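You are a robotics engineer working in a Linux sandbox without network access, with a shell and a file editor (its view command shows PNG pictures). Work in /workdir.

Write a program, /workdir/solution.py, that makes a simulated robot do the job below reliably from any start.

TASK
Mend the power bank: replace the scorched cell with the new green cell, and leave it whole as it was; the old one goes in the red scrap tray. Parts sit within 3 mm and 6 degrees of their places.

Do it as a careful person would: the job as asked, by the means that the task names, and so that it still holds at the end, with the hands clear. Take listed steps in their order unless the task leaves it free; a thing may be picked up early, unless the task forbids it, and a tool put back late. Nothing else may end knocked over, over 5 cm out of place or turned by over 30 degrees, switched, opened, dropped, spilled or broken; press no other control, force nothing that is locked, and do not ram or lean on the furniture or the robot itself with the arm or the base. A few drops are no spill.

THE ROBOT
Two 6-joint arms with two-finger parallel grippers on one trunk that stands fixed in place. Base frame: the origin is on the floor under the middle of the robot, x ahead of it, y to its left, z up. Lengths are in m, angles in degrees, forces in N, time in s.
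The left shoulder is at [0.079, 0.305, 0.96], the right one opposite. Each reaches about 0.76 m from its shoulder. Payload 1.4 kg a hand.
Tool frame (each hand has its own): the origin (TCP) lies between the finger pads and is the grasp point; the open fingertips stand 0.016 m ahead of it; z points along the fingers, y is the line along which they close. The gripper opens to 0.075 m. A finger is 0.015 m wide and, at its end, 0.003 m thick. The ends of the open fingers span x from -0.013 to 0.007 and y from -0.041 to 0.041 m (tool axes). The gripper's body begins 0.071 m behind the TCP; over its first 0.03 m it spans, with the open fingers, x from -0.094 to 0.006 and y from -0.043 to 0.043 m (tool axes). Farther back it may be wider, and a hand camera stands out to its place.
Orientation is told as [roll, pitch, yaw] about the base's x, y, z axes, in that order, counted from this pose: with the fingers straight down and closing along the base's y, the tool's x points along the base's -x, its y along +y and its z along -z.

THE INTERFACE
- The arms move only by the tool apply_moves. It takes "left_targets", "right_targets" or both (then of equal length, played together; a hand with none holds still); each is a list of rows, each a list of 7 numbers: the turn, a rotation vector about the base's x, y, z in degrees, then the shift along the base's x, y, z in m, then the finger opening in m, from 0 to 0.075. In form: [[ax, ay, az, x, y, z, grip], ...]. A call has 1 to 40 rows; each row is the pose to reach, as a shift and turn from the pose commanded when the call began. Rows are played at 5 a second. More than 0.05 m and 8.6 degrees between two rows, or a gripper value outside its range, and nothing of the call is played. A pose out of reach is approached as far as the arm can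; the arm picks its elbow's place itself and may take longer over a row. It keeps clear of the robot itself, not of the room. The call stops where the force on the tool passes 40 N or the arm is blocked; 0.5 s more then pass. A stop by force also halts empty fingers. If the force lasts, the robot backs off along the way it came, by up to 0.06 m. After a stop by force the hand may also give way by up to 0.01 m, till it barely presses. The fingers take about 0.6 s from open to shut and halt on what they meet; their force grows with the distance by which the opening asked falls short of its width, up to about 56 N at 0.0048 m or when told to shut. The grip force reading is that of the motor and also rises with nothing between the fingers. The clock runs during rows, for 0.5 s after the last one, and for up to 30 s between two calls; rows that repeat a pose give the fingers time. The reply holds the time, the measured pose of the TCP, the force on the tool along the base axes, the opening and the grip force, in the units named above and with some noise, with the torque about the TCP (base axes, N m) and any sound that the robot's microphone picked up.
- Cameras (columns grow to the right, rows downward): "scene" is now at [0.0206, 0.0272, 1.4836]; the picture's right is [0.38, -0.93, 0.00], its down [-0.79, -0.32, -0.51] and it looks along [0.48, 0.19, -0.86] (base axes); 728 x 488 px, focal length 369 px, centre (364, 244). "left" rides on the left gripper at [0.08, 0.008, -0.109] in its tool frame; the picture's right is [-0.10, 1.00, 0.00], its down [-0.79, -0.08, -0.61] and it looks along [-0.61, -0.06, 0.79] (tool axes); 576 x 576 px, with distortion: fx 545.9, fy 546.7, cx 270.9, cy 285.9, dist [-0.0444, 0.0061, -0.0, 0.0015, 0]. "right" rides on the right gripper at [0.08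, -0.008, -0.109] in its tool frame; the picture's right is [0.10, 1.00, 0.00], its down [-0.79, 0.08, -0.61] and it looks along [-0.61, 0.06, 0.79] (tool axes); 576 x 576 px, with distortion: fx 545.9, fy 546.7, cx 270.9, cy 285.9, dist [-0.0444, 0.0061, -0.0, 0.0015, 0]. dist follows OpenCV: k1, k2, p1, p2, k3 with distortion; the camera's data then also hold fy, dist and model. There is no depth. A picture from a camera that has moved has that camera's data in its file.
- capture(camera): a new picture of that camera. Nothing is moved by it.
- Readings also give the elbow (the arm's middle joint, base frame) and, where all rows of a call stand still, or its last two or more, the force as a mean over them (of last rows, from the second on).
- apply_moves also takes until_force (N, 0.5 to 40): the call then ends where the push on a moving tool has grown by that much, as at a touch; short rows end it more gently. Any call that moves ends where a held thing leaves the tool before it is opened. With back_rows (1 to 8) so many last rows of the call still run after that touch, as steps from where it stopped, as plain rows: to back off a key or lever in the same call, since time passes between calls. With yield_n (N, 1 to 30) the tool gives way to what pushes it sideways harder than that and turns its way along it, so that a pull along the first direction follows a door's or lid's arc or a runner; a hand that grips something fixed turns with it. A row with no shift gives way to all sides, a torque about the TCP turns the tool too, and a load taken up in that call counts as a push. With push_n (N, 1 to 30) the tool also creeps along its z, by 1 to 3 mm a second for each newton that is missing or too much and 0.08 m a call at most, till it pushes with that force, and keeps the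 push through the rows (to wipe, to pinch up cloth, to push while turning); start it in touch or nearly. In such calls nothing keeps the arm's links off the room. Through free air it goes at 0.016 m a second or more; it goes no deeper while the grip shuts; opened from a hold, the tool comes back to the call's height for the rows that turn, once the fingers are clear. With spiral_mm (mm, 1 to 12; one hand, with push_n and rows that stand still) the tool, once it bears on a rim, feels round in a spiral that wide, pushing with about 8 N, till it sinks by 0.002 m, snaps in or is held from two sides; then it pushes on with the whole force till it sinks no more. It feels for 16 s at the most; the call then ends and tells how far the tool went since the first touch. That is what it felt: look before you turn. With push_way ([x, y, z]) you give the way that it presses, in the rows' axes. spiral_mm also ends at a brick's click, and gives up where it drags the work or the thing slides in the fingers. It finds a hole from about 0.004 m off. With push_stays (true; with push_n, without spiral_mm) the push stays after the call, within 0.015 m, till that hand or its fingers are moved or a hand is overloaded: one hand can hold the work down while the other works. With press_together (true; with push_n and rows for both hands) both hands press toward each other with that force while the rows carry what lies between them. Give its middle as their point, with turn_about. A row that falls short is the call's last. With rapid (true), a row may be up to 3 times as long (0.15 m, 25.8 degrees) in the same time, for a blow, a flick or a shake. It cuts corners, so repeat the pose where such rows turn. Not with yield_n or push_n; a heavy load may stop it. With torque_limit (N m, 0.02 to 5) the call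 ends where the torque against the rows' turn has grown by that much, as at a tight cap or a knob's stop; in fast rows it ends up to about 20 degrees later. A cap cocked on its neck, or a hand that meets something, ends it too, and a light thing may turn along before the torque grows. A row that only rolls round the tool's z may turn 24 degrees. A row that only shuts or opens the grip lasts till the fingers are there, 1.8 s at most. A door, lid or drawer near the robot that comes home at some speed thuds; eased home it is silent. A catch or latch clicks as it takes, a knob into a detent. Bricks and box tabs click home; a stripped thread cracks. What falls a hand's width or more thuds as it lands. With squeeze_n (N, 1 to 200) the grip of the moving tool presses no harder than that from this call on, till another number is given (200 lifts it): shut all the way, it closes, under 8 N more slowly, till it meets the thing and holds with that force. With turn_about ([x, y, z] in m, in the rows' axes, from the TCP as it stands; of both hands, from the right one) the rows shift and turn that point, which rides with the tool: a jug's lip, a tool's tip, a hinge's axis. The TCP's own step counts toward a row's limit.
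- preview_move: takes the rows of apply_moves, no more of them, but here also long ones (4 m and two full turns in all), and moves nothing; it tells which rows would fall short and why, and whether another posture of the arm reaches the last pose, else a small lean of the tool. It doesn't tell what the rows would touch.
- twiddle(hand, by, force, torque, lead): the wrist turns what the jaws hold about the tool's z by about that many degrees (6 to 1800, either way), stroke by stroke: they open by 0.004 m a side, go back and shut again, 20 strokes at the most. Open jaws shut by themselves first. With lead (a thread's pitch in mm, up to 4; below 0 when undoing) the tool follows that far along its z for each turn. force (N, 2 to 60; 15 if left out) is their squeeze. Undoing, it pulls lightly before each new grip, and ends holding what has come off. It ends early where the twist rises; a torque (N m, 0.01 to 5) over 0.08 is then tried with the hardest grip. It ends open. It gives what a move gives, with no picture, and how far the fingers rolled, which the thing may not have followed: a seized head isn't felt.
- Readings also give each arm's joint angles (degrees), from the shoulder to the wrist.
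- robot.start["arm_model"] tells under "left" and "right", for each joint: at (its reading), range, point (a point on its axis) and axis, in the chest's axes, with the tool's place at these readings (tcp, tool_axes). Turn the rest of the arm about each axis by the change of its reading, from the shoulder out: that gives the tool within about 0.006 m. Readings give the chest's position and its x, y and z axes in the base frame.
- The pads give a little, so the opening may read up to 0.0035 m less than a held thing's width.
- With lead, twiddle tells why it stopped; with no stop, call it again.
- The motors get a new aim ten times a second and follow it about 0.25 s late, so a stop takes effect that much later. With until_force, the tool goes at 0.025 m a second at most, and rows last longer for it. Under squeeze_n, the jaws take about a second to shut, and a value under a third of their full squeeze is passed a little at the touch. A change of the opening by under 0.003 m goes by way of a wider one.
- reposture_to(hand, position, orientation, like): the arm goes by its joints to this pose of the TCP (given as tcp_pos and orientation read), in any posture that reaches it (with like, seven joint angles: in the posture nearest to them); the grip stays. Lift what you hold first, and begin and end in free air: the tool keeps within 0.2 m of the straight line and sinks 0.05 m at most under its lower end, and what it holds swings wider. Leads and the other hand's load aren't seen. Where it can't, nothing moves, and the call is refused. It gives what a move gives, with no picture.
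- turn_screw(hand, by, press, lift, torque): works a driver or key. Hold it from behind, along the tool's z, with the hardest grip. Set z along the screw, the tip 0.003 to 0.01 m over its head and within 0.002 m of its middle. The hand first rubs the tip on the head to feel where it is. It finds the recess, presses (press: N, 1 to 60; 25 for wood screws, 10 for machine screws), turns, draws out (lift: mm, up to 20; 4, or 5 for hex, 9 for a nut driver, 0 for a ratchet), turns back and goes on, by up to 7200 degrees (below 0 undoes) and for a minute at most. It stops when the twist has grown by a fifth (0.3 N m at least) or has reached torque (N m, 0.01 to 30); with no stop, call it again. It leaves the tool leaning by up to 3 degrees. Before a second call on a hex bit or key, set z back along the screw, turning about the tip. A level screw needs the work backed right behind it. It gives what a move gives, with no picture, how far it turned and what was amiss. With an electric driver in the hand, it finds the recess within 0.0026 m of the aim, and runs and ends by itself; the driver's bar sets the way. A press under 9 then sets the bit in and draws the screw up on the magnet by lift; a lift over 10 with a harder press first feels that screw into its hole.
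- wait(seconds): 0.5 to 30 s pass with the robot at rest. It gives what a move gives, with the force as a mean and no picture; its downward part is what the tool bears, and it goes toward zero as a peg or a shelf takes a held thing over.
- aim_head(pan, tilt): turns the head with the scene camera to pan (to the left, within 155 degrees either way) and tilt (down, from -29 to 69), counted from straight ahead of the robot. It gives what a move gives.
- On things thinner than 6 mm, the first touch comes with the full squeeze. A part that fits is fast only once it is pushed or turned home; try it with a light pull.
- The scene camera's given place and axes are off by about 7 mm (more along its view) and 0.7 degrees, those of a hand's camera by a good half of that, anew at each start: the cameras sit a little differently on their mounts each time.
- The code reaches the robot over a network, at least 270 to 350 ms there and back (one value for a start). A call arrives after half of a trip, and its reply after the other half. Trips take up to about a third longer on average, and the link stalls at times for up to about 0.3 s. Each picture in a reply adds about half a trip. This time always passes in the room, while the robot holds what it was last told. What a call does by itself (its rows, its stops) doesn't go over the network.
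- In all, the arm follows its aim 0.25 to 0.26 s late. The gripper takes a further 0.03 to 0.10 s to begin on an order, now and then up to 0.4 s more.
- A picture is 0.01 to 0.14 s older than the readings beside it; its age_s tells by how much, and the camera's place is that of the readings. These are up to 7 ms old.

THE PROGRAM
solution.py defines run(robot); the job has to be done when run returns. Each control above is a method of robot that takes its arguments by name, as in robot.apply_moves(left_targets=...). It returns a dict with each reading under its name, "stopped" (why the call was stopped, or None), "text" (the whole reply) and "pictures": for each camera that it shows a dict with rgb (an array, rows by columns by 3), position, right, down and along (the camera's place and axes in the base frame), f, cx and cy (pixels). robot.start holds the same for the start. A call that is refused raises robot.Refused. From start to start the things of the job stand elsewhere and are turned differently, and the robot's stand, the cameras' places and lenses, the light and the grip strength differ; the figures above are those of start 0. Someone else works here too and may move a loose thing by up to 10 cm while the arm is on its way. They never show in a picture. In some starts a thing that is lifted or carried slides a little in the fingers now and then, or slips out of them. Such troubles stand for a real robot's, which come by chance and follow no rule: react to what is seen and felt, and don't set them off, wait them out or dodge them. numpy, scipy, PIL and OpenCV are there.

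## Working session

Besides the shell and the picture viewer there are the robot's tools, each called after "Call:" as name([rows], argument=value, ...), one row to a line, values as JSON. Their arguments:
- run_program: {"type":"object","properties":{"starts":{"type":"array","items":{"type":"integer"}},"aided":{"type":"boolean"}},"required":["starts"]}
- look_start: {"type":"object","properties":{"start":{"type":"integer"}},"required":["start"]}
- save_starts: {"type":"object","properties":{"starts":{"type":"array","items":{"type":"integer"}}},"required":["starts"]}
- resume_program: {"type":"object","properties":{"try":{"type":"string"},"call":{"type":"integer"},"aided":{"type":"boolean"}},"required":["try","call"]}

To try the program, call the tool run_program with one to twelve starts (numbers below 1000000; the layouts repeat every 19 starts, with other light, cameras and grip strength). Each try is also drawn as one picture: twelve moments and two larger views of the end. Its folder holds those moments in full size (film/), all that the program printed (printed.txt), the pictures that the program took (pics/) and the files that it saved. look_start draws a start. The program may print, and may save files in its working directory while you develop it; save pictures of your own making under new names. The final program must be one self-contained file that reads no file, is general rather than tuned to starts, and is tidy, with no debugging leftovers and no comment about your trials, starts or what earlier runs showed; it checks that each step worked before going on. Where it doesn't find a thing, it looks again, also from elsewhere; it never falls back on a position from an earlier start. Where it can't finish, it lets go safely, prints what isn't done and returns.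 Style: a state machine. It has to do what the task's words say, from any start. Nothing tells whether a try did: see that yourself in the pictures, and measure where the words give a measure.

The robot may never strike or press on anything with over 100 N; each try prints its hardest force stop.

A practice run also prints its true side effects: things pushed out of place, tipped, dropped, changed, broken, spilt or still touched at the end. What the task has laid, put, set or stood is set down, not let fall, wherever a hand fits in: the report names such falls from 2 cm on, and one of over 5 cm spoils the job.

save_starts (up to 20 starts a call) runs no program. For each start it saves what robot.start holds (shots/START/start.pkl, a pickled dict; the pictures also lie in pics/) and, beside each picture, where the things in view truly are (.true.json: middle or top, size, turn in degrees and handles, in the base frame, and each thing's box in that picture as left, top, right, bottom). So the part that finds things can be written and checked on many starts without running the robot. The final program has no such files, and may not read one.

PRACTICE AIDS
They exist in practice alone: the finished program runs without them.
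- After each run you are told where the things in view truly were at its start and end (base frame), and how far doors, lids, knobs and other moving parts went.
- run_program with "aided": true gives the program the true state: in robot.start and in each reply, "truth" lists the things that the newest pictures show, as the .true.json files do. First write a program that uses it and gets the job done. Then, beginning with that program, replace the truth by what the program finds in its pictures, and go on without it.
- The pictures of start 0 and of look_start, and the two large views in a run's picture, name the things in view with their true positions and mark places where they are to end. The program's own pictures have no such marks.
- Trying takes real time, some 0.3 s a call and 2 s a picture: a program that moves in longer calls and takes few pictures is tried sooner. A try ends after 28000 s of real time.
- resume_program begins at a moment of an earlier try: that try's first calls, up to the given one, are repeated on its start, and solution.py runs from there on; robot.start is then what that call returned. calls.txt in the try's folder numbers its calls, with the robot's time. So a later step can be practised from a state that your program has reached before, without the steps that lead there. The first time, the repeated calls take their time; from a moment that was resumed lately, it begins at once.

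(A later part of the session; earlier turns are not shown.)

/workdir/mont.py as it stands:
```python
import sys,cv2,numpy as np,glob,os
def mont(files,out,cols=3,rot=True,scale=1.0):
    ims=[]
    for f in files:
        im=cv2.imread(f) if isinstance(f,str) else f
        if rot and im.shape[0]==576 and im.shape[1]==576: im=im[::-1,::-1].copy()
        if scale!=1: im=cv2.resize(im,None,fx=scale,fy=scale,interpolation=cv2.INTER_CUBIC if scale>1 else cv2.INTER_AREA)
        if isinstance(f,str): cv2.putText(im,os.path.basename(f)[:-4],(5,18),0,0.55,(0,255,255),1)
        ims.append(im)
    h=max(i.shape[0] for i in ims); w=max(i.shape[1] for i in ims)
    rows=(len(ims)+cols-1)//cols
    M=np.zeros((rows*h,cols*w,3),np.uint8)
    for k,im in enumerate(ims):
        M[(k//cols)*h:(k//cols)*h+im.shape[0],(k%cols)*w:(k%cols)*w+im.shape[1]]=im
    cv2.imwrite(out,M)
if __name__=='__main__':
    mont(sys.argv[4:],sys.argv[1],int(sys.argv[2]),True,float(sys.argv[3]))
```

```bash
cd /workdir && cat src/30_things.py src/40_arm.py
```

```text
# ---------------------------------------------------------------------------
# The things of the job. Sizes are in millimetres. Each thing's frame has its
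# origin under its middle, x along its length and z up.
# ---------------------------------------------------------------------------

def both(build):
    return [solid for side in (-1, 1) for solid in build(side)]


VISE = [box(GREY, (138.4, 70.3), (-0.3, 14.9), bevel=1), box(BLUE, (115.3, 29.8), (14.9, 38), bevel=0.5),
        rod(METAL, 7.8, (-46.9, -37.6), (0, 21.1), bevel=0.3, order=(0, 2, 1)),
        rod(METAL, 2.5, (-37.6, -26), (0, 21.1), trust=0, order=(0, 2, 1)),
        *both(lambda k: [box(GREY, (24, 23), (-0.3, 6.3), (79.4 * k, 0), bevel=0.5),
                         rod(METAL, 4.5, (6.3, 8.4), (81.9 * k, 0), bevel=0.5),
                         box(GREY, (79.1, 12.4), (14.9, 28.1), (0, 23.5 * k), bevel=1),
                         box(RED, (75.7, 2), (14.9, 27), (0, 16 * k))])]
RACK = [box(BLACK, (109.2, 23.7), (38, 45.2), bevel=0.3),
        *both(lambda k: [box(BLACK, (9.8, 16), (45.2, 85.7), (49 * k, 0), bevel=0.3),
                         rod(METAL, 1.9, (85.7, 102.2), (49 * k, 0), bevel=1)])]
COVER = [box(BLUE, (115.4, 29.7), (0, 78.2), bevel=1, radius=3.5),
         *both(lambda k: [box(BLACK, (13.2, 5.65), (78.2, 78.3), (27 * k, 0))])]
BOARD = [box(BLACK, (108, 21.6), (0, 7.6), bevel=0.3), box(GREEN, (87.7, 21.1), (7.6, 9)),
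         box(GREY, (9.6, 9.6), (9, 12.4), bevel=0.7),
         *both(lambda k: [rod(METAL, 2.7, (7.6, 7.65), (49 * k, 0)),
                          box(METAL, (14.2, 6.7), (9, 17), (27.1 * k, 0), trust=0),
                          box(WHITE, (14.2, 6.7), (17, 17.1), (27.1 * k, 0)),
                          box(BLACK, (12, 4.7), (17.1, 17.15), (27.1 * k, 0))])]
BRIDGE = [box(ORANGE, (108, 21.65), (0, 9), bevel=0.3), box(METAL, (80.2, 7.1), (9, 9.1)),
          *both(lambda k: [rod(METAL, 2.7, (9, 9.05), (49 * k, 0))])]
TRAY = [box(RED, (115, 85), (0, 24), bevel=1.5, radius=8)]


def cell_solids(paint):
    return [rod(paint, 9.1, (0, 65), bevel=1), rod(WHITE if paint == GREEN else BLACK, 7, (65, 65.05)),
            rod(METAL, 3.3, (65, 65.2))]


@functools.lru_cache(maxsize=None)
def hand_shape(side, gap):
    """The fingers in the tool's frame at an opening in millimetres, as their camera sees them."""
    blade = [(6, -0.1, 16), (6, 2.8, 16), (-7.9, -0.1, 15), (-7.9, 2.8, 15), (6, 7.6, -11.2),
             (6, 3.8, -54), (6, 7.6, -54), (-67.7, 2.6, -56), (-67.7, 7.6, -56)]
    root = [(6, 7.6, -11.2), (6, 3, -11.2), (6, 24.9, -53.6), (6, 24.9, -62), (6, 5, -62),
            (-70, 8, -56), (-70, 20, -62), (-70, 8, -62)]
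    slider = box(BLACK, (4, 59), (-81, -62.8), (3.6, (gap / 2 - 5.55) * (1 if side == "left" else -1)))
    return Shape(slider, *both(lambda k: [Solid(np.add(part, gap / 2 * Y) * (1, k, 1) * MM, BLACK)
                                          for part in (blade, root)]), creases=0)


class Thing:
    """A rigid thing and what is known of it. Its pose is in the vise's frame; None while it is lost."""

    def __init__(self, name, solids, hue, rests=((0, 0),)):
        self.name, self.solids, self.hue = name, solids, hue
        self.shape = Shape(*solids)
        self.low, self.high = self.shape.corners.min(axis=0), self.shape.corners.max(axis=0)
        self.middle = self.high[2] / 2 * Z
        self.coloured = np.vstack([solid.corners for solid in solids if solid.paint == hue])
        self.round = self.high[0] < 0.01
        self.rests = [turn(X * roll * DEG) @ turn(Y * pitch * DEG) for roll, pitch in rests]
        self.pose = None

    def resting_poses(self):
        """The ways in which it can lie on the table, with its middle over the origin."""
        for rest in self.rests:
            rest = rest @ shift(*-self.middle)
            rest = shift(z=-carry(rest, self.shape.corners)[:, 2].min()) @ rest
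            for yaw in [0] if self.round and abs(rest[2, 2]) > 0.5 else range(0, 180, 15):
                yield turn(Z * yaw * DEG) @ rest


def spot(view, camera, thing, others):
    """Poses on the plane z = 0 at which the thing covers a patch of its hue: (overlap, pose), best first."""
    def on_level(pixel, height):
        ray = camera[:3, :3] @ np.r_[(pixel - view.centre) / view.focal, 1]
        return (camera[:3, 3] + ray * (height - camera[2, 3]) / min(ray[2], -1e-3))[:2]

    hue = view.like[..., thing.hue] > 0.4
    hidden = np.zeros_like(hue)
    for shape, placed in others:
        hidden |= shape.silhouette(view, placed) > 0
        hue &= cv2.dilate(shape.silhouette(view, placed, thing.hue), np.ones((5, 5))) == 0
    count, labels, boxes, centres = cv2.connectedComponentsWithStats(cv2.dilate(np.uint8(hue), np.ones((3, 3))))
    hidden = np.float32(hidden & (labels == 0))
    found = []
    for label in 1 + np.argsort(-boxes[1:count, cv2.CC_STAT_AREA])[:15]:
        patch = np.float32(labels == label)
        area, best = patch.sum(), (0.25, None)
        for rest in thing.resting_poses():
            height = carry(rest, thing.middle)[2]
            placed = inv(camera) @ shift(*on_level(centres[label], height)) @ rest
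            if not 0.05 < placed[2, 3] < 1.3:
                continue
            outline = view.pixels(carry(placed, thing.coloured))
            corner = outline.min(axis=0).round()
            size = np.minimum(np.ptp(outline, axis=0).astype(int) + 2, 600)
            stencil = cv2.fillConvexPoly(np.zeros(size[::-1], np.float32),
                                         cv2.convexHull((outline - corner).round().astype(np.int32)), 1)
            if not 0.1 < area / stencil.sum() < 2.5:
                continue
            window = (tuple(size + size // 2 * 2), tuple(corner + (size - 1) / 2 + 1))
            shared, unseen = (
                cv2.matchTemplate(cv2.getRectSubPix(np.pad(mask, 1, constant_values=beyond), *window),
                                  stencil, cv2.TM_CCORR) for mask, beyond in ((patch, 0), (hidden, 1)))
            _, overlap, _, offset = cv2.minMaxLoc(shared / (stencil.sum() - 0.85 * unseen + area - shared))
            if overlap > best[0]:
                best = overlap, shift(*on_level(centres[label] + offset - size // 2, height)) @ rest
        if best[1] is not None:
            found.append(best)
    return sorted(found, key=lambda entry: -entry[0])
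# ---------------------------------------------------------------------------
# An arm: where its tool truly is, and how to get it somewhere
# ---------------------------------------------------------------------------

OPEN = 0.075
SQUEEZE = 35
FRICTION_LAG = np.array([0.17, 0.24, 0.17, 0.17, 0.27, 0.27]) * DEG
BACKLASH = np.array([0.135, 0, 0, 0, 0, 0]) * DEG
REVERSAL = 0.14 * DEG
FINGERS_DOWN = np.diag([-1.0, 1.0, -1.0, 1.0])


class Trouble(Exception):
    """A step did not go as it should."""


class Arm:
    """Poses are in the frame in which the robot's base stands at `base`.

    The difference between read and true poses is learnt from sights of the
    vise, as a Gaussian process over the joint angles.
    """

    def __init__(self, robot, side):
        self.robot, self.side, self.base = robot, side, np.eye(4)
        start = robot.start
        model = start["arm_model"][side]
        chest = pose(np.transpose(start["chest axes"]), start["chest position"])
        self.used = np.ptp(model["range"], axis=1) > 0
        self.zero = np.radians(model["at"])[self.used]
        self.limits = np.radians(model["range"])[self.used].T + np.array([[4], [-4]]) * DEG
        self.limits[0, 2] = 28 * DEG
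        self.pivots = carry(chest, model["point"])[self.used]
        self.axes = unit(np.array(model["axis"])[self.used] @ chest[:3, :3].T)
        self.tool = chest @ pose(Rotation.from_matrix(np.transpose(model["tool_axes"])).as_matrix(), model["tcp"])
        self.sights, self.grip = [], OPEN
        self.motors, self.drag = self.zero, np.zeros(6)
        self.note(start)
        self.command = self.motors
        self.mount = inv(self.pose) @ View(start["pictures"][side]).pose

    def forward(self, joints):
        """The tool's pose by the arm's model, and its twist for each joint."""
        link, pivots, axes = self.base, [], []
        for pivot, axis, angle in zip(self.pivots, self.axes, joints - self.zero):
            pivots.append(carry(link, pivot))
            axes.append(link[:3, :3] @ axis)
            swing = turn(axis * angle)
            swing[:3, 3] = pivot - swing[:3, :3] @ pivot
            link = link @ swing
        tool = link @ self.tool
        return tool, np.hstack([axes, np.cross(axes, tool[:3, 3] - pivots)]).T

    def solve(self, target, joints, limited=True):
        """Joint angles at which the model's tool is at the target, or None."""
        for _ in range(25):
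            tool, twists = self.forward(joints)
            miss = difference(target, tool)
            if np.abs(miss).max() < 2e-5:
                return joints
            step = np.linalg.solve(twists.T @ twists + 1e-6 * np.eye(6), twists.T @ miss)
            joints = joints + step * min(1, 0.5 / np.abs(step).max())
            if limited:
                joints = np.clip(joints, *self.limits)
        return None

    def faults(self, joints):
        """Twists of the tool from joint offsets, sag, a misplaced base and a misplaced wrist, at likely sizes."""
        tool, twists = self.forward(joints)
        wrist = turn(-twists[:3, 5] * joints[5])[:3, :3] @ tool[:3, :3]
        return np.column_stack([twists * np.array([0.7, 0.9, 1.2, 2.5, 2.5, 2.5]) * DEG, twists * twists[5] * 2 * DEG,
                                np.r_[Z, np.cross(Z, tool[:3, 3])] * 2 * DEG,
                                np.vstack([np.zeros((3, 6)), np.hstack([10 * np.eye(3), 1.5 * wrist])]) * MM])

    @staticmethod
    def kinship(one, two):
        """Covariance between the errors at two lists of (joints, faults)."""
        apart = np.array([s[0] for s in one])[:, None] - np.array([s[0] for s in two])
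        near = np.exp(-0.5 * np.sum((apart / np.radians([30, 30, 30, 30, 30, 60])) ** 2, axis=2))
        return np.vstack([s[1] for s in one]) @ np.vstack([s[1] for s in two]).T + np.kron(near, spread(0.25, 0.9))

    def error(self, joints):
        """Mean and covariance of the twist from the model's tool pose to the true one."""
        here = [(joints, self.faults(joints))]
        prior = self.kinship(here, here) + spread(0.06, 0.2)
        if not self.sights:
            return np.zeros(6), prior
        shared = self.kinship(here, self.sights)
        gain = shared @ self.precision
        return gain @ np.concatenate([s[2] for s in self.sights]), prior - gain @ shared.T

    def learn(self, error, covariance):
        """Add a measured error at the present joint angles; older ones count for less and less."""
        self.sights = [(*s[:3], s[3] + spread(0.02, 0.08)) for s in self.sights]
        self.sights.append((self.joints, self.faults(self.joints), error, covariance + spread(0.05, 0.15)))
        self.precision = np.linalg.inv(self.kinship(self.sights, self.sights)
                                       + block_diag(*[s[3] for s in self.sights]))
        self.pose = self.pose_at(self.joints)

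    def pose_at(self, joints):
        return nudged(self.forward(joints)[0], self.error(joints)[0])

    def joints_for(self, target, joints=None):
        """Joint angles that truly put the tool at the target, or None if it is out of reach."""
        if joints is None:
            joints = np.radians([0, 20, 100, 45, 90, 0])
        for _ in range(3):
            joints = self.solve(nudged(target, -self.error(joints)[0]), joints)
            if joints is None:
                break
        return joints

    def doubt(self, placed):
        """Covariance, in the frame of `placed`, of where it seems to be from the hand."""
        change = adjoint(inv(placed) @ shift(*self.pose[:3, 3]))
        return change @ self.error(self.joints)[1] @ change.T

    def note(self, reply):
        """Take in a reply's readings. The pose is read more finely than the angles are."""
        side = self.side
        axes = Rotation.from_euler("xyz", reply[side + "_orientation"], degrees=True).as_matrix()
        read = self.base @ pose(axes, reply[side + "_tcp_pos"]) @ FINGERS_DOWN
        angles = np.radians(reply[side + "_joint angles"])[self.used]
        motors = self.solve(read, angles, limited=False)
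        motors = angles if motors is None else motors
        self.drag = np.clip(self.drag + (motors - self.motors) / REVERSAL, -1, 1)
        self.motors, self.joints = motors, motors - BACKLASH * self.drag
        self.pose, self.gap = self.pose_at(self.joints), reply[side + "_finger_gap"]
        self.heard = " ".join(line for line in reply["text"].splitlines() if "heard" in line)

    def play(self, path, touching=False, **options):
        """Go through joint angles, leading each joint by what friction will hold it back."""
        for first in range(0, len(path), 40):
            origin = inv(self.base) @ self.forward(self.command)[0]
            rows, drag, last = [], self.drag, self.joints
            for joints in path[first:first + 40]:
                drag, last = np.clip(drag + (joints - last) / REVERSAL, -1, 1), joints
                command = joints + (BACKLASH + FRICTION_LAG) * drag
                row = difference(inv(self.base) @ self.forward(command)[0], origin)
                rows.append([*(row[:3] / DEG).tolist(), *row[3:].tolist(), float(self.grip)])
            self.send(rows, command, **options)
            if not touching:
                self.command = (self.command + self.motors + FRICTION_LAG * self.drag) / 2

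    def send(self, rows, command, **options):
        reply = self.robot.apply_moves(**{self.side + "_targets": rows}, **options)
        self.note(reply)
        self.command = self.motors if reply["stopped"] else command
        if reply["stopped"] and "push_n" not in options:
            raise Trouble(f"the {self.side} arm was stopped: {reply['stopped']}")

    def line(self, target, step):
        """Joint angles along the straight way to the target."""
        way = difference(target, self.pose)
        count = int(max(np.linalg.norm(way[3:]) / step, np.linalg.norm(way[:3]) / (5 * DEG))) + 1
        path = [self.joints]
        for share in np.arange(1, count + 1) / count:
            path.append(self.joints_for(nudged(self.pose, way * share), path[-1]))
            if path[-1] is None:
                raise Trouble(f"the way is out of the {self.side} arm's reach")
        return path[1:]

    def glide(self, target, step=0.015, touching=False):
        path = self.line(target, step)
        self.play(path + path[-1:], touching)

    def settle(self, target, within, step=0.015):
        """Glide to the target and correct until the tool is that near it."""
        for _ in range(8):
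            self.glide(target, step)
            if np.linalg.norm(difference(target, self.pose) * (0.05, 0.05, 0.05, 1, 1, 1)) < within:
                break

        self.grip = opening
        self.send([[0.0] * 6 + [float(opening)]] * 5, self.command, squeeze_n=SQUEEZE)
```

```bash
cd /workdir && cat rec.py dev.py tcases.py && tail -n 120 solution.py
```

```text
import pickle,time,cv2,numpy as np
class Rec:
    """dev wrapper: records every reply"""
    def __init__(s,robot):
        s._r=robot; s.start=robot.start; s.Refused=robot.Refused; s.f=open('rec.pkl','wb'); s.n=0; s.truth={}; s._put('start',{},robot.start)
    def _put(s,name,kw,rep):
        d=dict(rep); d['pictures']={k:{**p,'rgb':cv2.imencode('.png',np.ascontiguousarray(p['rgb']))[1]} for k,p in (rep.get('pictures') or {}).items()}
        for t in rep.get('truth') or []:
            if 'centre' in t: s.truth[t['name']]=t
        s.last=rep
        pickle.dump((name,kw,d),s.f); s.f.flush()
    def __getattr__(s,name):
        def call(**kw):
            s.n+=1
            try: rep=getattr(s._r,name)(**kw)
            except s.Refused as e: s._put(name,kw,{'refused':str(e)}); raise
            s._put(name,kw,rep); return rep
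        return call
def load(path):
    out=[]
    with open(path,'rb') as f:
        while True:
            try: name,kw,d=pickle.load(f)
            except EOFError: return out
            for p in d['pictures'].values(): p['rgb']=cv2.imdecode(p['rgb'],1)
            out.append((name,kw,d))
class End(BaseException): pass
class Replay:
    class Refused(Exception): pass
    def __init__(s,path): s.log=load(path); s.start=s.last=s.log[0][2]; s.n=0; s.truth={}
    def __getattr__(s,name):
        def call(**kw):
            s.n+=1
            if s.n>=len(s.log) or s.log[s.n][0]!=name: raise End(f'replay ends at {s.n}: asked {name}')
            d=s.last=s.log[s.n][2]
            if 'refused' in d: raise s.Refused(d['refused'])
            for t in d.get('truth') or []:
                if 'centre' in t: s.truth[t['name']]=t
            return d
        return call
import glob,pickle,json,sys
for f in sorted(glob.glob('/workdir/src/*.py')): exec(compile(open(f).read(),f,'exec'))
np.set_printoptions(precision=2,suppress=True,linewidth=200)
from mont import mont
R0=np.diag([-1.,1.,-1.])
def toolpose(r,side): return pose(Rotation.from_euler('xyz',r[side+'_orientation'],degrees=True).as_matrix()@R0,r[side+'_tcp_pos'])
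def draw(view,items,s=1.5,gamma=0.7,hide=(),rot=True):
    im=(255*(np.clip(view.rgb[:,:,::-1],0,255)/255)**gamma).astype('uint8'); im=cv2.resize(im,None,fx=s,fy=s,interpolation=cv2.INTER_CUBIC)
    cols=[(0,0,255),(0,255,255),(255,0,255),(255,255,0),(0,128,255),(255,255,255)]
    for k,(sh,T) in enumerate(items):
        e=sh.edges(view,T,[x for j,x in enumerate(items) if j!=k]+list(hide))
        for p in e.pixels: cv2.circle(im,tuple(int(round(x*8)) for x in (p+.5)*s-.5),7,cols[k%6],-1,cv2.LINE_AA,3)
    return im[::-1,::-1].copy() if rot and view.size[0]==view.size[1] else im
def tw(T): t=to_twist(T); return np.r_[t[:3]/DEG,t[3:]/MM]
from dev import *
from rec import *
import time
def cases():
    for p in sorted(glob.glob('runs/00[78]_*')):
        L=load(p+'/rec.pkl'); tr={t['name']:t for t in L[0][2]['truth'] if 'centre' in t}
        yield p[-2:]+'s',L[0][2]['pictures']['scene'],tr
        if L[-1][0]=='capture': yield p[-2:],L[-1][2]['pictures']['scene'],tr
bank=Thing('bank',VISE+moved(COVER,shift(z=.038)),BLUE); tray=Thing('tray',TRAY,RED); cell=Thing('cell',cell_solids(GREEN),GREEN,((0,0),(0,90)))
PLATE=Shape(box(BLACK,(240,830),(880,895),(45,0)))
if __name__=='__main__':
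  for nm,pic,tr in cases():
    t0=time.time(); v=View(pic); cam=shift(z=-.73)@v.pose; res=[]
    for ov,T in spot(v,cam,bank,[])[:4]:
        if T[:2,1]@T[:2,3]<0: T=T@turn(Z*np.pi)
        f=fit(v,bank.shape,inv(cam)@T,spread((.5,.5,8),(6,6,6))); res.append((f.match,ov,cam@f.pose))
    res.sort(key=lambda r:-r[0]*r[1]); B=res[0][2]; c=tr['blue cover']; Bt=shift(*c['centre'][:2])@turn(Z*c['yaw']*DEG)
    out=f"{nm} {[(round(float(a),2),round(b,2)) for a,b,_ in res[:2]]} {tw(inv(Bt)@B)[2:].round(0)}"
    cam=inv(B)@cam; oth=[(bank.shape,inv(cam)),(PLATE,inv(v.pose))]
    for th,n in ((tray,'red scrap tray'),(cell,'new green cell')):
        fs=[(o,T) for o,T in spot(v,cam,th,oth) if np.linalg.norm(T[:2,3])<.4]; t=inv(Bt)@shift(*tr[n]['centre'][:2])
        out+=f" | {th.name}"
        for o,T in fs[:3]:
            f=fit(v,th.shape,inv(cam)@T,adjoint(pose(T[:3,:3].T))@spread((.5,.5,8),(4,4,1))@adjoint(pose(T[:3,:3])),oth); T=cam@f.pose
            out+=f" ({o:.2f} {f.match:.2f} d{np.linalg.norm((T-t)[:2,3])*1000:.0f}{'' if T[2,2]>.5 else 'L'})"
    print(out,round(time.time()-t0,1))
        return None

    def faults(self, joints):
        """Twists of the tool from joint offsets, sag, a misplaced base and a misplaced wrist, at likely sizes."""
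        tool, twists = self.forward(joints)
        wrist = turn(-twists[:3, 5] * joints[5])[:3, :3] @ tool[:3, :3]
        return np.column_stack([twists * np.array([0.7, 0.9, 1.2, 2.5, 2.5, 2.5]) * DEG, twists * twists[5] * 2 * DEG,
                                np.r_[Z, np.cross(Z, tool[:3, 3])] * 2 * DEG,
                                np.vstack([np.zeros((3, 6)), np.hstack([10 * np.eye(3), 1.5 * wrist])]) * MM])

    @staticmethod
    def kinship(one, two):
        """Covariance between the errors at two lists of (joints, faults)."""
        apart = np.array([s[0] for s in one])[:, None] - np.array([s[0] for s in two])
        near = np.exp(-0.5 * np.sum((apart / np.radians([30, 30, 30, 30, 30, 60])) ** 2, axis=2))
        return np.vstack([s[1] for s in one]) @ np.vstack([s[1] for s in two]).T + np.kron(near, spread(0.25, 0.9))

    def error(self, joints):
        """Mean and covariance of the twist from the model's tool pose to the true one."""
        here = [(joints, self.faults(joints))]
        prior = self.kinship(here, here) + spread(0.06, 0.2)
        if not self.sights:
            return np.zeros(6), prior
        shared = self.kinship(here, self.sights)
        gain = shared @ self.precision
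        return gain @ np.concatenate([s[2] for s in self.sights]), prior - gain @ shared.T

    def learn(self, error, covariance):
        """Add a measured error at the present joint angles; older ones count for less and less."""
        self.sights = [(*s[:3], s[3] + spread(0.02, 0.08)) for s in self.sights]
        self.sights.append((self.joints, self.faults(self.joints), error, covariance + spread(0.05, 0.15)))
        self.precision = np.linalg.inv(self.kinship(self.sights, self.sights)
                                       + block_diag(*[s[3] for s in self.sights]))
        self.pose = self.pose_at(self.joints)

    def pose_at(self, joints):
        return nudged(self.forward(joints)[0], self.error(joints)[0])

    def joints_for(self, target, joints=None):
        """Joint angles that truly put the tool at the target, or None if it is out of reach."""
        if joints is None:
            joints = np.radians([0, 20, 100, 45, 90, 0])
        for _ in range(3):
            joints = self.solve(nudged(target, -self.error(joints)[0]), joints)
            if joints is None:
                break
        return joints

    def doubt(self, placed):
        """Covariance, in the frame of `placed`, of where it seems to be from the hand."""
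        change = adjoint(inv(placed) @ shift(*self.pose[:3, 3]))
        return change @ self.error(self.joints)[1] @ change.T

    def note(self, reply):
        """Take in a reply's readings. The pose is read more finely than the angles are."""
        side = self.side
        axes = Rotation.from_euler("xyz", reply[side + "_orientation"], degrees=True).as_matrix()
        read = self.base @ pose(axes, reply[side + "_tcp_pos"]) @ FINGERS_DOWN
        angles = np.radians(reply[side + "_joint angles"])[self.used]
        motors = self.solve(read, angles, limited=False)
        motors = angles if motors is None else motors
        self.drag = np.clip(self.drag + (motors - self.motors) / REVERSAL, -1, 1)
        self.motors, self.joints = motors, motors - BACKLASH * self.drag
        self.pose, self.gap = self.pose_at(self.joints), reply[side + "_finger_gap"]
        self.heard = " ".join(line for line in reply["text"].splitlines() if "heard" in line)

    def play(self, path, touching=False, **options):
        """Go through joint angles, leading each joint by what friction will hold it back."""
        for first in range(0, len(path), 40):
            origin = inv(self.base) @ self.forward(self.command)[0]
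            rows, drag, last = [], self.drag, self.joints
            for joints in path[first:first + 40]:
                drag, last = np.clip(drag + (joints - last) / REVERSAL, -1, 1), joints
                command = joints + (BACKLASH + FRICTION_LAG) * drag
                row = difference(inv(self.base) @ self.forward(command)[0], origin)
                rows.append([*(row[:3] / DEG).tolist(), *row[3:].tolist(), float(self.grip)])
            self.send(rows, command, **options)
            if not touching:
                self.command = (self.command + self.motors + FRICTION_LAG * self.drag) / 2

    def send(self, rows, command, **options):
        reply = self.robot.apply_moves(**{self.side + "_targets": rows}, **options)
        self.note(reply)
        self.command = self.motors if reply["stopped"] else command
        if reply["stopped"] and "push_n" not in options:
            raise Trouble(f"the {self.side} arm was stopped: {reply['stopped']}")

    def line(self, target, step):
        """Joint angles along the straight way to the target."""
        way = difference(target, self.pose)
        count = int(max(np.linalg.norm(way[3:]) / step, np.linalg.norm(way[:3]) / (5 * DEG))) + 1
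        path = [self.joints]
        for share in np.arange(1, count + 1) / count:
            path.append(self.joints_for(nudged(self.pose, way * share), path[-1]))
            if path[-1] is None:
                raise Trouble(f"the way is out of the {self.side} arm's reach")
        return path[1:]

    def glide(self, target, step=0.015, touching=False):
        path = self.line(target, step)
        self.play(path + path[-1:], touching)

    def settle(self, target, within, step=0.015):
        """Glide to the target and correct until the tool is that near it."""
        for _ in range(8):
            self.glide(target, step)
            if np.linalg.norm(difference(target, self.pose) * (0.05, 0.05, 0.05, 1, 1, 1)) < within:
                break

        self.grip = opening
        self.send([[0.0] * 6 + [float(opening)]] * 5, self.command, squeeze_n=SQUEEZE)
import sys; sys.path.insert(0,'/workdir')
from rec import Rec
def run(robot):
    robot=Rec(robot)
    for side,p,yaw in (('left',(.22,.47,1.01),45),('right',(.27,-.26,1.01),10)):
        a=Arm(robot,side); T=shift(*p)@turn(Z*yaw*DEG)@turn(-Y*8*DEG)@FINGERS_DOWN
        a.glide(T,.025); print(side,(difference(T,a.pose)*1000).round(1),(a.joints/DEG).round(0))
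    robot.aim_head(pan=18,tilt=58); robot.capture(camera='scene')
```

View /workdir/start0/pics/000_scene.png

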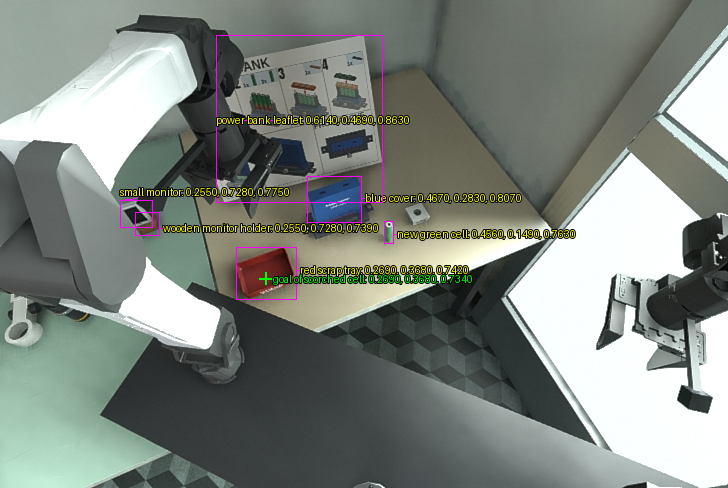

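```bash
cd /workdir && ls runs/005_start0 runs/005_start0/pics runs/005_start0/film runs/006_start0 runs/007_start19 old v; cat mont.py; cat runs/005_start0/printed.txt | head -80; cat start0/pics/000_scene.true.json 2>/dev/null | head -50; ls shots/0 shots/0/pics
```

```text
old:
a.txt
b.txt
obs_bank.pkl
obs_bank2.pkl
obs_bank3_0.8.pkl
obs_bank3_1.5.pkl
obs_bank4_0.8.pkl
obs_bank4_1.5.pkl
obs_bank5_2.0.pkl
obs_bank5_2.6.pkl
show1.py
show2.py
t1.py
t2.py
t3.py
t4.py
t5.py
t6.py
t8.py
tri.py

runs/005_start0:
calls.txt
film
film.png
log.pkl
pics
printed.txt
solution.py

runs/005_start0/film:
00_57s.png
01_69s.png
02_81s.png
03_87s.png
04_98s.png
05_112s.png
06_124s.png
07_139s.png
08_157s.png
09_167s.png
10_188s.png
11_208s.png

runs/005_start0/pics:
113_left.json
113_left.png
117_left.json
117_left.png
119_left.json
119_left.png
128_left.json
128_left.png
130_left.json
130_left.png
133_left.json
133_left.png
137_left.json
137_left.png
142_left.json
142_left.png
146_left.json
146_left.png
148_left.json
148_left.png
150_left.json
150_left.png
153_left.json
153_left.png
155_left.json
155_left.png
158_left.json
158_left.png
161_left.json
161_left.png
169_left.json
169_left.png
172_left.json
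172_left.png
176_left.json
176_left.png
181_left.json
181_left.png
184_left.json
184_left.png
186_left.json
186_left.png
189_left.json
189_left.png
191_left.json
191_left.png
194_right.json
194_right.png
197_right.json
197_right.png
199_right.json
199_right.png
201_right.json
201_right.png

runs/006_start0:
calls.txt
film
film.png
log.pkl
pics
printed.txt
solution.py

runs/007_start19:
calls.txt
film
film.png
pics
printed.txt
rec.pkl
solution.py

v:
b0.png
b1.png
b10.png
b11.png
b12.png
b13.png
b14.png
b15.png
b16.png
b17.png
b18.png
b19.png
b2.png
b20.png
b21.png
b22.png
b23.png
b24.png
b25.png
b26.png
b27.png
b28.png
b29.png
b3.png
b30.png
b31.png
b32.png
b33.png
b34.png
b35.png
b36.png
b37.png
b38.png
b39.png
b4.png
b40.png
b41.png
b42.png
b43.png
b44.png
b45.png
b46.png
b5.png
b6.png
b7.png
b8.png
b9.png
m.png
m2.png
sc0.png
sc1.png
sc2.png
sc3.png
sc4.png
import sys,cv2,numpy as np,glob,os
def mont(files,out,cols=3,rot=True,scale=1.0):
    ims=[]
    for f in files:
        im=cv2.imread(f) if isinstance(f,str) else f
        if rot and im.shape[0]==576 and im.shape[1]==576: im=im[::-1,::-1].copy()
        if scale!=1: im=cv2.resize(im,None,fx=scale,fy=scale,interpolation=cv2.INTER_CUBIC if scale>1 else cv2.INTER_AREA)
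        if isinstance(f,str): cv2.putText(im,os.path.basename(f)[:-4],(5,18),0,0.55,(0,255,255),1)
        ims.append(im)
    h=max(i.shape[0] for i in ims); w=max(i.shape[1] for i in ims)
    rows=(len(ims)+cols-1)//cols
    M=np.zeros((rows*h,cols*w,3),np.uint8)
    for k,im in enumerate(ims):
        M[(k//cols)*h:(k//cols)*h+im.shape[0],(k%cols)*w:(k%cols)*w+im.shape[1]]=im
    cv2.imwrite(out,M)
if __name__=='__main__':
    mont(sys.argv[4:],sys.argv[1],int(sys.argv[2]),True,float(sys.argv[3]))
go t 109.0 cmd [0.4667 0.2828 0.86  ] p [0.47, 0.2811, 0.8584] o [-0.1, 0.0, -45.4] F [5.4, 0.0, -0.7] gap 0.055 0.0 stop None []
go t 111.8 cmd [0.4667 0.2828 0.83  ] p [0.4695, 0.282, 0.8332] o [-0.1, -0.3, -45.4] F [0.2, -0.2, 0.9] gap 0.0452 0.1 stop None []
  cap 0  
go t 114.3 cmd [0.4667 0.2828 0.83  ] p [0.4685, 0.2821, 0.8294] o [-0.2, -0.1, -45.5] F [-0.3, -0.1, -0.5] gap 0.0215 25.5 stop None []
  cap 1 grip [('green cell', [0.444, 0.305, 0.783], [0.018, 0.018, 0.065], -45.0, 0), ('green cell', [0.459, 0.29, 0.783], [0.018, 0.018, 0.065], -45.0, 0), ('new green cell', [0.456, 0.149, 0.763], [0.018, 0.018, 0.065], -107.0, 0), ('green cell', [0.489, 0.261, 0.783], [0.018, 0.018, 0.065], -45.0, 0), ('orange contact bridge', [0.466, 0.283, 0.821], [0.108, 0.022, 0.009], -45.0, 0), ('charging board', [0.351, 0.369, 0.738], [0.108, 0.022, 0.017], -53.0, 0), ('blue cover', [0.381, 0.197, 0.769], [0.116, 0.03, 0.078], -45.0, 0), ('scorched cell', [0.474, 0.275, 0.783], [0.018, 0.018, 0.065], -45.0, 0)]
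go t 115.8 cmd [0.4667 0.2828 0.833 ] p [0.468, 0.2824, 0.8299] o [-0.3, 0.0, -45.5] F [0.6, 0.2, -0.9] gap 0.0215 25.8 stop None []
go t 116.8 cmd [0.4667 0.2828 0.836 ] p [0.4679, 0.2818, 0.8308] o [-0.3, 0.1, -45.5] F [-0.5, 0.3, 0.1] gap 0.0215 26.1 stop None []
go t 117.8 cmd [0.4667 0.2828 0.839 ] p [0.4674, 0.2825, 0.8337] o [-0.5, 0.2, -45.5] F [-4.1, 0.2, 0.0] gap 0.0215 25.9 stop None []
go t 118.8 cmd [0.4667 0.2828 0.842 ] p [0.4677, 0.2818, 0.8367] o [-0.5, 0.2, -45.5] F [1.1, -0.6, -0.4] gap 0.0215 26.1 stop None []
go t 119.8 cmd [0.4667 0.2828 0.845 ] p [0.4673, 0.2804, 0.8387] o [-0.5, 0.3, -45.7] F [0.2, -0.3, -2.3] gap 0.0215 26.4 stop None []
go t 120.8 cmd [0.4667 0.2828 0.848 ] p [0.4677, 0.2818, 0.8421] o [-0.5, 0.2, -45.5] F [-0.6, -0.7, -1.4] gap 0.0215 26.1 stop None []
go t 121.9 cmd [0.4667 0.2828 0.851 ] p [0.4678, 0.2826, 0.8459] o [-0.5, 0.3, -45.4] F [4.6, -1.0, -0.5] gap 0.0215 25.9 stop None []
  cap 2 lift [('green cell', [0.444, 0.305, 0.783], [0.018, 0.018, 0.065], -45.0, 0), ('green cell', [0.459, 0.29, 0.783], [0.018, 0.018, 0.065], -45.0, 0), ('new green cell', [0.456, 0.149, 0.763], [0.018, 0.018, 0.065], -107.0, 0), ('green cell', [0.489, 0.261, 0.783], [0.018, 0.018, 0.065], -45.0, 0), ('orange contact bridge', [0.466, 0.283, 0.837], [0.108, 0.022, 0.009], -45.0, 0), ('charging board', [0.351, 0.369, 0.738], [0.108, 0.022, 0.017], -53.0, 0), ('blue cover', [0.381, 0.197, 0.769], [0.116, 0.03, 0.078], -45.0, 0), ('scorched cell', [0.474, 0.275, 0.783], [0.018, 0.018, 0.065], -45.0, 0)]
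go t 123.8 cmd [0.4667 0.2828 0.875 ] p [0.4655, 0.2824, 0.8699] o [-0.8, 0.6, -45.5] F [-2.5, 0.5, -0.4] gap 0.0211 26.0 stop None []
  cap 3 lift [('green cell', [0.444, 0.305, 0.783], [0.018, 0.018, 0.065], -45.0, 0), ('green cell', [0.459, 0.29, 0.783], [0.018, 0.018, 0.065], -45.0, 0), ('new green cell', [0.456, 0.149, 0.763], [0.018, 0.018, 0.065], -107.0, 0), ('green cell', [0.489, 0.261, 0.783], [0.018, 0.018, 0.065], -45.0, 0), ('orange contact bridge', [0.464, 0.283, 0.862], [0.108, 0.022, 0.009], -45.0, 1), ('charging board', [0.351, 0.369, 0.738], [0.108, 0.022, 0.017], -53.0, 0), ('blue cover', [0.381, 0.197, 0.769], [0.116, 0.03, 0.078], -45.0, 0), ('scorched cell', [0.474, 0.275, 0.783], [0.018, 0.018, 0.065], -45.0, 0)]
go t 125.3 cmd [0.4455 0.2616 0.875 ] p [0.4471, 0.2616, 0.8726] o [-0.5, 0.3, -45.5] F [0.3, 0.4, 0.1] gap 0.0211 26.0 stop None []
  cap 4  
go t 127.3 cmd [0.594  0.1979 0.875 ] p [0.5237, 0.2298, 0.8696] o [-1.2, 1.1, -45.5] F [2.0, 0.2, -0.1] gap 0.0211 26.1 stop None []
go t 129.0 cmd [0.594  0.1979 0.765 ] p [0.5295, 0.2259, 0.7788] o [0.9, -0.7, -45.8] F [-7.2, 2.2, 5.3] gap 0.0215 26.8 stop None []
go t 130.3 cmd [0.594  0.1979 0.735 ] p [0.5301, 0.2279, 0.7806] o [1.0, -0.5, -45.7] F [-0.2, -0.5, 0.0] gap 0.0215 26.9 stop stopped in row 2 (left hand): the force on the tool changed by as much as was asked; the commanded pose now lies on the row's line, as far along as the tool got ["stopped in row 2 (left hand): the force on the tool changed by as much as was asked; the commanded pose now lies on the row's line, as far along as the tool got"]
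  cap 5 down [('green cell', [0.444, 0.305, 0.783], [0.018, 0.018, 0.065], -45.0, 0), ('green cell', [0.459, 0.29, 0.783], [0.018, 0.018, 0.065], -45.0, 0), ('new green cell', [0.456, 0.149, 0.763], [0.018, 0.018, 0.065], -107.0, 0), ('green cell', [0.489, 0.261, 0.783], [0.018, 0.018, 0.065], -45.0, 0), ('orange contact bridge', [0.529, 0.227, 0.779], [0.108, 0.022, 0.009], -43.0, 58), ('charging board', [0.351, 0.369, 0.738], [0.108, 0.022, 0.017], -53.0, 0), ('blue cover', [0.381, 0.197, 0.769], [0.116, 0.03, 0.078], -45.0, 0), ('scorched cell', [0.474, 0.275, 0.783], [0.018, 0.018, 0.065], -45.0, 0)]
go t 132.0 cmd [0.5301 0.2279 0.7806] p [0.53, 0.2277, 0.7805] o [1.0, -0.5, -45.7] F [-0.1, 0.3, 0.5] gap 0.0452 0.1 stop None []
go t 133.2 cmd [0.594  0.1979 0.8   ] p [0.5462, 0.2214, 0.7766] o [-0.3, 1.1, -45.4] F [0.9, 0.5, -1.0] gap 0.0452 0.0 stop None []
go t 134.4 cmd [0.594  0.1979 0.8   ] p [0.5539, 0.2189, 0.7881] o [0.9, -0.9, -45.4] F [0.8, 0.4, -0.5] gap 0.0749 0.0 stop None []
  cap 6 up [('green cell', [0.444, 0.305, 0.783], [0.018, 0.018, 0.065], -45.0, 0), ('green cell', [0.459, 0.29, 0.783], [0.018, 0.018, 0.065], -45.0, 0), ('new green cell', [0.456, 0.149, 0.763], [0.018, 0.018, 0.065], -107.0, 0), ('green cell', [0.489, 0.261, 0.783], [0.018, 0.018, 0.065], -45.0, 0), ('orange contact bridge', [0.553, 0.204, 0.742], [0.108, 0.022, 0.009], -45.0, 8), ('charging board', [0.351, 0.369, 0.738], [0.108, 0.022, 0.017], -53.0, 0), ('blue cover', [0.381, 0.197, 0.769], [0.116, 0.03, 0.078], -45.0, 0), ('scorched cell', [0.474, 0.275, 0.783], [0.018, 0.018, 0.065], -45.0, 0)]
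go t 135.9 cmd [0.594  0.1979 0.9   ] p [0.5485, 0.22, 0.7977] o [0.4, -0.2, -45.4] F [-0.8, 0.7, -0.6] gap 0.0749 0.1 stop None []
go t 139.3 cmd [0.4384 0.2545 0.86  ] p [0.5022, 0.2776, 0.8068] o [-17.2, -27.2, 50.0] F [13.4, 2.1, 2.7] gap 0.0745 0.0 stop None []
  cap 7  
go t 141.2 cmd [0.4526 0.2687 0.88  ] p [0.4848, 0.2799, 0.7995] o [-12.5, -2.5, 45.2] F [7.3, -2.1, 0.3] gap 0.0749 0.3 stop None []
  cap 8  
go t 144.4 cmd [0.4384 0.2828 0.87  ] p [0.5233, 0.2853, 0.8116] o [-4.7, -28.3, 5.6] F [-1.8, -0.5, 0.4] gap 0.0749 0.0 stop stopped in row 7 (left hand): the arm was blocked (hand on something outside); the commanded pose is now the measured one ['stops so far: 1', 'stopped in row 7 (left hand): the arm was blocked (hand on something outside); the commanded pose is now the measured one']
  cap 9  
go t 147.5 cmd [0.4384 0.3111 0.88  ] p [0.4241, 0.3147, 0.8717] o [0.4, 3.0, -45.6] F [-1.7, 0.8, -1.4] gap 0.0749 0.1 stop None ['stops so far: 1']
  cap 10  
go t 149.2 cmd [0.4667 0.2828 0.86  ] p [0.4502, 0.2873, 0.8554] o [0.4, 12.8, -45.8] F [-3.8, 0.7, -0.3] gap 0.0749 0.0 stop None ['stops so far: 1']
  cap 11  
go t 150.9 cmd [0.4741 0.2754 0.86  ] p [0.4602, 0.2784, 0.8538] o [0.8, 2.9, -45.6] F [4.9, -1.0, -0.6] gap 0.055 0.1 stop None ['stops so far: 1']
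go t 154.3 cmd [0.4741 0.2754 0.812 ] p [0.4612, 0.2788, 0.8096] o [0.8, 2.7, -45.7] F [-0.2, 0.2, 0.4] gap 0.0402 0.1 stop None ['stops so far: 1']
  cap 12  
go t 156.9 cmd [0.4741 0.2754 0.812 ] p [0.4654, 0.2818, 0.8081] o [1.9, 2.3, -45.8] F [4.7, -0.6, 0.5] gap 0.0168 27.8 stop None ['stops so far: 1']
  cap 13 grip [('green cell', [0.445, 0.305, 0.783], [0.018, 0.018, 0.065], -34.0, 0), ('green cell', [0.459, 0.29, 0.783], [0.018, 0.018, 0.065], -34.0, 2), ('new green cell', [0.456, 0.149, 0.763], [0.018, 0.018, 0.065], -107.0, 0), ('green cell', [0.489, 0.261, 0.783], [0.018, 0.018, 0.065], -45.0, 0), ('orange contact bridge', [0.553, 0.204, 0.742], [0.108, 0.022, 0.009], -45.0, 8), ('charging board', [0.351, 0.369, 0.738], [0.108, 0.022, 0.017], -53.0, 0), ('blue cover', [0.381, 0.197, 0.769], [0.116, 0.03, 0.078], -45.0, 0), ('scorched cell', [0.474, 0.274, 0.783], [0.018, 0.018, 0.065], -46.0, 3)]
go t 158.4 cmd [0.4741 0.2754 0.815 ] p [0.4647, 0.2809, 0.8079] o [1.7, 2.5, -45.9] F [0.3, 0.5, -0.5] gap 0.0168 27.9 stop None ['stops so far: 1']
go t 159.4 cmd [0.4741 0.2754 0.818 ] p [0.4645, 0.2802, 0.8079] o [1.7, 2.5, -45.9] F [0.2, 0.6, -1.0] gap 0.0168 27.7 stop None ['stops so far: 1']
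go t 160.4 cmd [0.4741 0.2754 0.821 ] p [0.4644, 0.2804, 0.8091] o [1.6, 2.6, -45.9] F [0.0, 1.6, -1.1] gap 0.0168 27.5 stop None ['stops so far: 1']
go t 161.4 cmd [0.4741 0.2754 0.824 ] p [0.4645, 0.2804, 0.8117] o [1.5, 2.7, -45.9] F [0.1, 0.2, -2.4] gap 0.0168 27.4 stop None ['stops so far: 1']
go t 162.5 cmd [0.4741 0.2754 0.827 ] p [0.4646, 0.2805, 0.8169] o [1.5, 2.7, -45.9] F [0.1, 0.2, -1.2] gap 0.0168 27.6 stop None ['stops so far: 1']
go t 163.5 cmd [0.4741 0.2754 0.83  ] p [0.4645, 0.2807, 0.8195] o [1.4, 2.7, -45.9] F [0.5, 0.2, -1.2] gap 0.0168 27.8 stop None ['stops so far: 1']
go t 164.5 cmd [0.4741 0.2754 0.833 ] p [0.4645, 0.2807, 0.8223] o [1.4, 2.7, -45.9] F [0.7, 0.2, -1.1] gap 0.0168 27.5 stop None ['stops so far: 1']
  cap 14 lift [('green cell', [0.445, 0.305, 0.783], [0.018, 0.018, 0.065], -34.0, 0), ('green cell', [0.459, 0.29, 0.783], [0.018, 0.018, 0.065], -34.0, 2), ('new green cell', [0.456, 0.149, 0.763], [0.018, 0.018, 0.065], -107.0, 0), ('green cell', [0.489, 0.261, 0.783], [0.018, 0.018, 0.065], -45.0, 0), ('orange contact bridge', [0.553, 0.204, 0.742], [0.108, 0.022, 0.009], -45.0, 8), ('charging board', [0.351, 0.369, 0.738], [0.108, 0.022, 0.017], -53.0, 0), ('blue cover', [0.381, 0.197, 0.769], [0.116, 0.03, 0.078], -45.0, 0), ('scorched cell', [0.473, 0.274, 0.797], [0.018, 0.018, 0.065], -46.0, 3)]
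go t 167.2 cmd [0.4741 0.2754 0.9   ] p [0.4591, 0.2804, 0.8895] o [0.5, 3.6, -45.9] F [-3.9, 1.2, -1.5] gap 0.0168 27.7 stop None ['stops so far: 1']
  cap 15 lift [('green cell', [0.445, 0.305, 0.783], [0.018, 0.018, 0.065], -34.0, 0), ('green cell', [0.46, 0.29, 0.783], [0.018, 0.018, 0.065], -34.0, 0), ('new green cell', [0.456, 0.149, 0.763], [0.018, 0.018, 0.065], -107.0, 0), ('green cell', [0.489, 0.261, 0.783], [0.018, 0.018, 0.065], -45.0, 0), ('orange contact bridge', [0.553, 0.204, 0.742], [0.108, 0.022, 0.009], -45.0, 8), ('charging board', [0.351, 0.369, 0.738], [0.108, 0.022, 0.017], -53.0, 0), ('blue cover', [0.381, 0.197, 0.769], [0.116, 0.03, 0.078], -45.0, 0), ('scorched cell', [0.467, 0.274, 0.865], [0.018, 0.018, 0.065], -46.0, 3)]
go t 170.1 cmd [0.269 0.368 0.9  ] p [0.2568, 0.3739, 0.895] o [0.9, 3.1, -45.7] F [2.0, -0.9, -0.2] gap 0.0168 27.5 stop None ['stops so far: 1']
go t 171.5 cmd [0.269 0.368 0.81 ] p [0.2559, 0.3726, 0.8041] o [1.0, 3.0, -45.8] F [-0.3, 0.8, 0.0] gap 0.0168 27.6 stop None ['stops so far: 1']
go t 174.3 cmd [0.269 0.368 0.78 ] p [0.2563, 0.3729, 0.7916] o [1.0, 3.0, -45.6] F [0.6, -0.4, 0.6] gap 0.0168 27.1 stop stopped in row 10 (left hand): the force on the tool changed by as much as was asked; the commanded pose now lies on the row's line, as far along as the tool got ['stops so far: 1', "stopped in row 10 (left hand): the force on the tool changed by as much as was asked; the commanded pose now lies on the row's line, as far along as the tool got"]
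  cap 16 down [('green cell', [0.445, 0.305, 0.783], [0.018, 0.018, 0.065], -34.0, 0), ('green cell', [0.46, 0.29, 0.783], [0.018, 0.018, 0.065], -34.0, 0), ('new green cell', [0.456, 0.149, 0.763], [0.018, 0.018, 0.065], -107.0, 0), ('green cell', [0.489, 0.261, 0.783], [0.018, 0.018, 0.065], -45.0, 0), ('orange contact bridge', [0.553, 0.204, 0.742], [0.108, 0.022, 0.009], -45.0, 8), ('charging board', [0.351, 0.369, 0.738], [0.108, 0.022, 0.017], -53.0, 0), ('blue cover', [0.381, 0.197, 0.769], [0.116, 0.03, 0.078], -45.0, 0), ('scorched cell', [0.265, 0.368, 0.767], [0.018, 0.018, 0.065], -46.0, 3)]
go t 175.9 cmd [0.2563 0.3729 0.7916] p [0.2564, 0.3725, 0.7916] o [1.0, 3.0, -45.6] F [0.5, 0.8, 0.4] gap 0.0398 0.1 stop None ['stops so far: 1']
go t 177.3 cmd [0.269 0.368 0.86 ] p [0.2668, 0.3684, 0.8579] o [-0.4, 0.1, -45.4] F [-0.5, -0.3, -2.0] gap 0.0398 0.1 stop None ['stops so far: 1']
go t 178.6 cmd [0.269 0.368 0.86 ] p [0.2666, 0.3684, 0.8579] o [-0.3, 0.2, -45.1] F [0.1, -0.4, -0.7] gap 0.0749 0.0 stop None ['stops so far: 1']
  cap 17 up [('green cell', [0.445, 0.305, 0.783], [0.018, 0.018, 0.065], -34.0, 0), ('green cell', [0.46, 0.29, 0.783], [0.018, 0.018, 0.065], -34.0, 0), ('new green cell', [0.456, 0.149, 0.763], [0.018, 0.018, 0.065], -107.0, 0), ('green cell', [0.489, 0.261, 0.783], [0.018, 0.018, 0.065], -45.0, 0), ('orange contact bridge', [0.553, 0.204, 0.742], [0.108, 0.022, 0.009], -45.0, 8), ('charging board', [0.351, 0.369, 0.738], [0.108, 0.022, 0.017], -53.0, 0), ('blue cover', [0.381, 0.197, 0.769], [0.116, 0.03, 0.078], -45.0, 0), ('scorched cell', [0.265, 0.37, 0.767], [0.018, 0.018, 0.065], -46.0, 0)]
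go t 180.3 cmd [0.269 0.368 0.9  ] p [0.2672, 0.3671, 0.8977] o [-0.3, 0.2, -45.2] F [0.5, -0.1, -1.0] gap 0.0749 0.0 stop None ['stops so far: 1']
go t 183.7 cmd [0.4384 0.2545 0.86  ] p [0.437, 0.2553, 0.8615] o [-0.4, -10.1, 44.9] F [3.8, 0.2, 0.5] gap 0.0749 0.0 stop None ['stops so far: 1']
  cap 18  
go t 185.6 cmd [0.4596 0.2757 0.87  ] p [0.4573, 0.2744, 0.8713] o [-0.2, 9.8, 45.1] F [-6.0, -0.6, 0.2] gap 0.0749 0.1 stop None ['stops so far: 1']
  cap 19  
go t 188.3 cmd [0.4384 0.2828 0.87  ] p [0.4383, 0.2813, 0.8685] o [-0.2, 0.2, 0.0] F [3.8, -0.3, 0.0] gap 0.0749 0.1 stop None ['stops so far: 1']
  cap 20  
go t 191.0 cmd [0.4808 0.2687 0.86  ] p [0.4692, 0.2713, 0.8636] o [1.3, 14.5, -33.6] F [-0.2, 0.8, -0.3] gap 0.0749 0.0 stop None ['stops so far: 1']
  cap 21  
go t 194.2 cmd [0.35 0.05 0.92] p [0.3379, 0.0511, 0.9198] o [-2.3, -4.4, 10.6] F [3.3, -2.8, 0.7] gap 0.0296 0.1 stop None ['stops so far: 1']
go t 198.0 cmd [ 0.36 -0.15  0.9 ] p [0.3598, -0.151, 0.8999] o [-0.3, -49.9, 89.7] F [-1.4, -0.5, 0.5] gap 0.0749 0.0 stop None ['stops so far: 1']
  cap 0  
go t 199.9 cmd [0.35 0.05 0.92] p [0.338, 0.0515, 0.9198] o [-2.4, -4.4, 10.7] F [0.9, -0.6, 0.5] gap 0.0749 0.0 stop None ['stops so far: 1']
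  cap 1  
go t 203.9 cmd [0.35 0.05 0.92] p [0.3385, 0.053, 0.9201] o [-2.3, -4.6, -78.9] F [3.3, -2.9, 0.3] gap 0.0749 0.0 stop None ['stops so far: 1']
  cap 2  
go t 207.4 cmd [0.35 0.05 0.92] p [0.3378, 0.0529, 0.9207] o [-2.4, -4.6, -79.1] F [-0.4, 0.7, -1.0] gap 0.0199 0.1 stop None ['stops so far: 1']
  cap 3  
shots/0:
pics
start.pkl

shots/0/pics:
000_left.json
000_left.png
000_left.true.json
000_right.json
000_right.png
000_right.true.json
000_scene.json
000_scene.png
000_scene.true.json
```

```bash
cd /workdir && ls runs/003_start0/pics runs/004_start0/pics | tr '\n' ' '; python mont.py v/m.png 4 0.7 runs/005_start0/pics/{113,117,119,128,130,133,158,161,169,172,176,186}_left.png
```

```text
runs/003_start0/pics: 000_left.json 000_left.png 000_right.json 000_right.png 000_scene.json 000_scene.png 003_left.json 003_left.png 005_left.json 005_left.png 008_left.json 008_left.png 010_left.json 010_left.png 012_left.json 012_left.png 015_left.json 015_left.png 017_left.json 017_left.png 020_left.json 020_left.png 029_left.json 029_left.png 031_left.json 031_left.png 034_left.json 034_left.png 036_left.json 036_left.png 037_scene.json 037_scene.png 039_left.json 039_left.png 041_left.json 041_left.png 045_left.json 045_left.png 048_left.json 048_left.png 050_left.json 050_left.png 052_left.json 052_left.png 055_left.json 055_left.png 057_left.json 057_left.png 059_left.json 059_left.png  runs/004_start0/pics: 061_left.json 061_left.png 066_left.json 066_left.png 071_left.json 071_left.png 074_left.json 074_left.png 083_left.json 083_left.png 085_left.json 085_left.png 088_left.json 088_left.png 091_left.json 091_left.png 094_left.json 094_left.png 098_left.json 098_left.png 101_left.json 101_left.png 104_left.json 104_left.png 107_left.json 107_left.png 109_left.json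 109_left.png 111_left.json 111_left.png 
```

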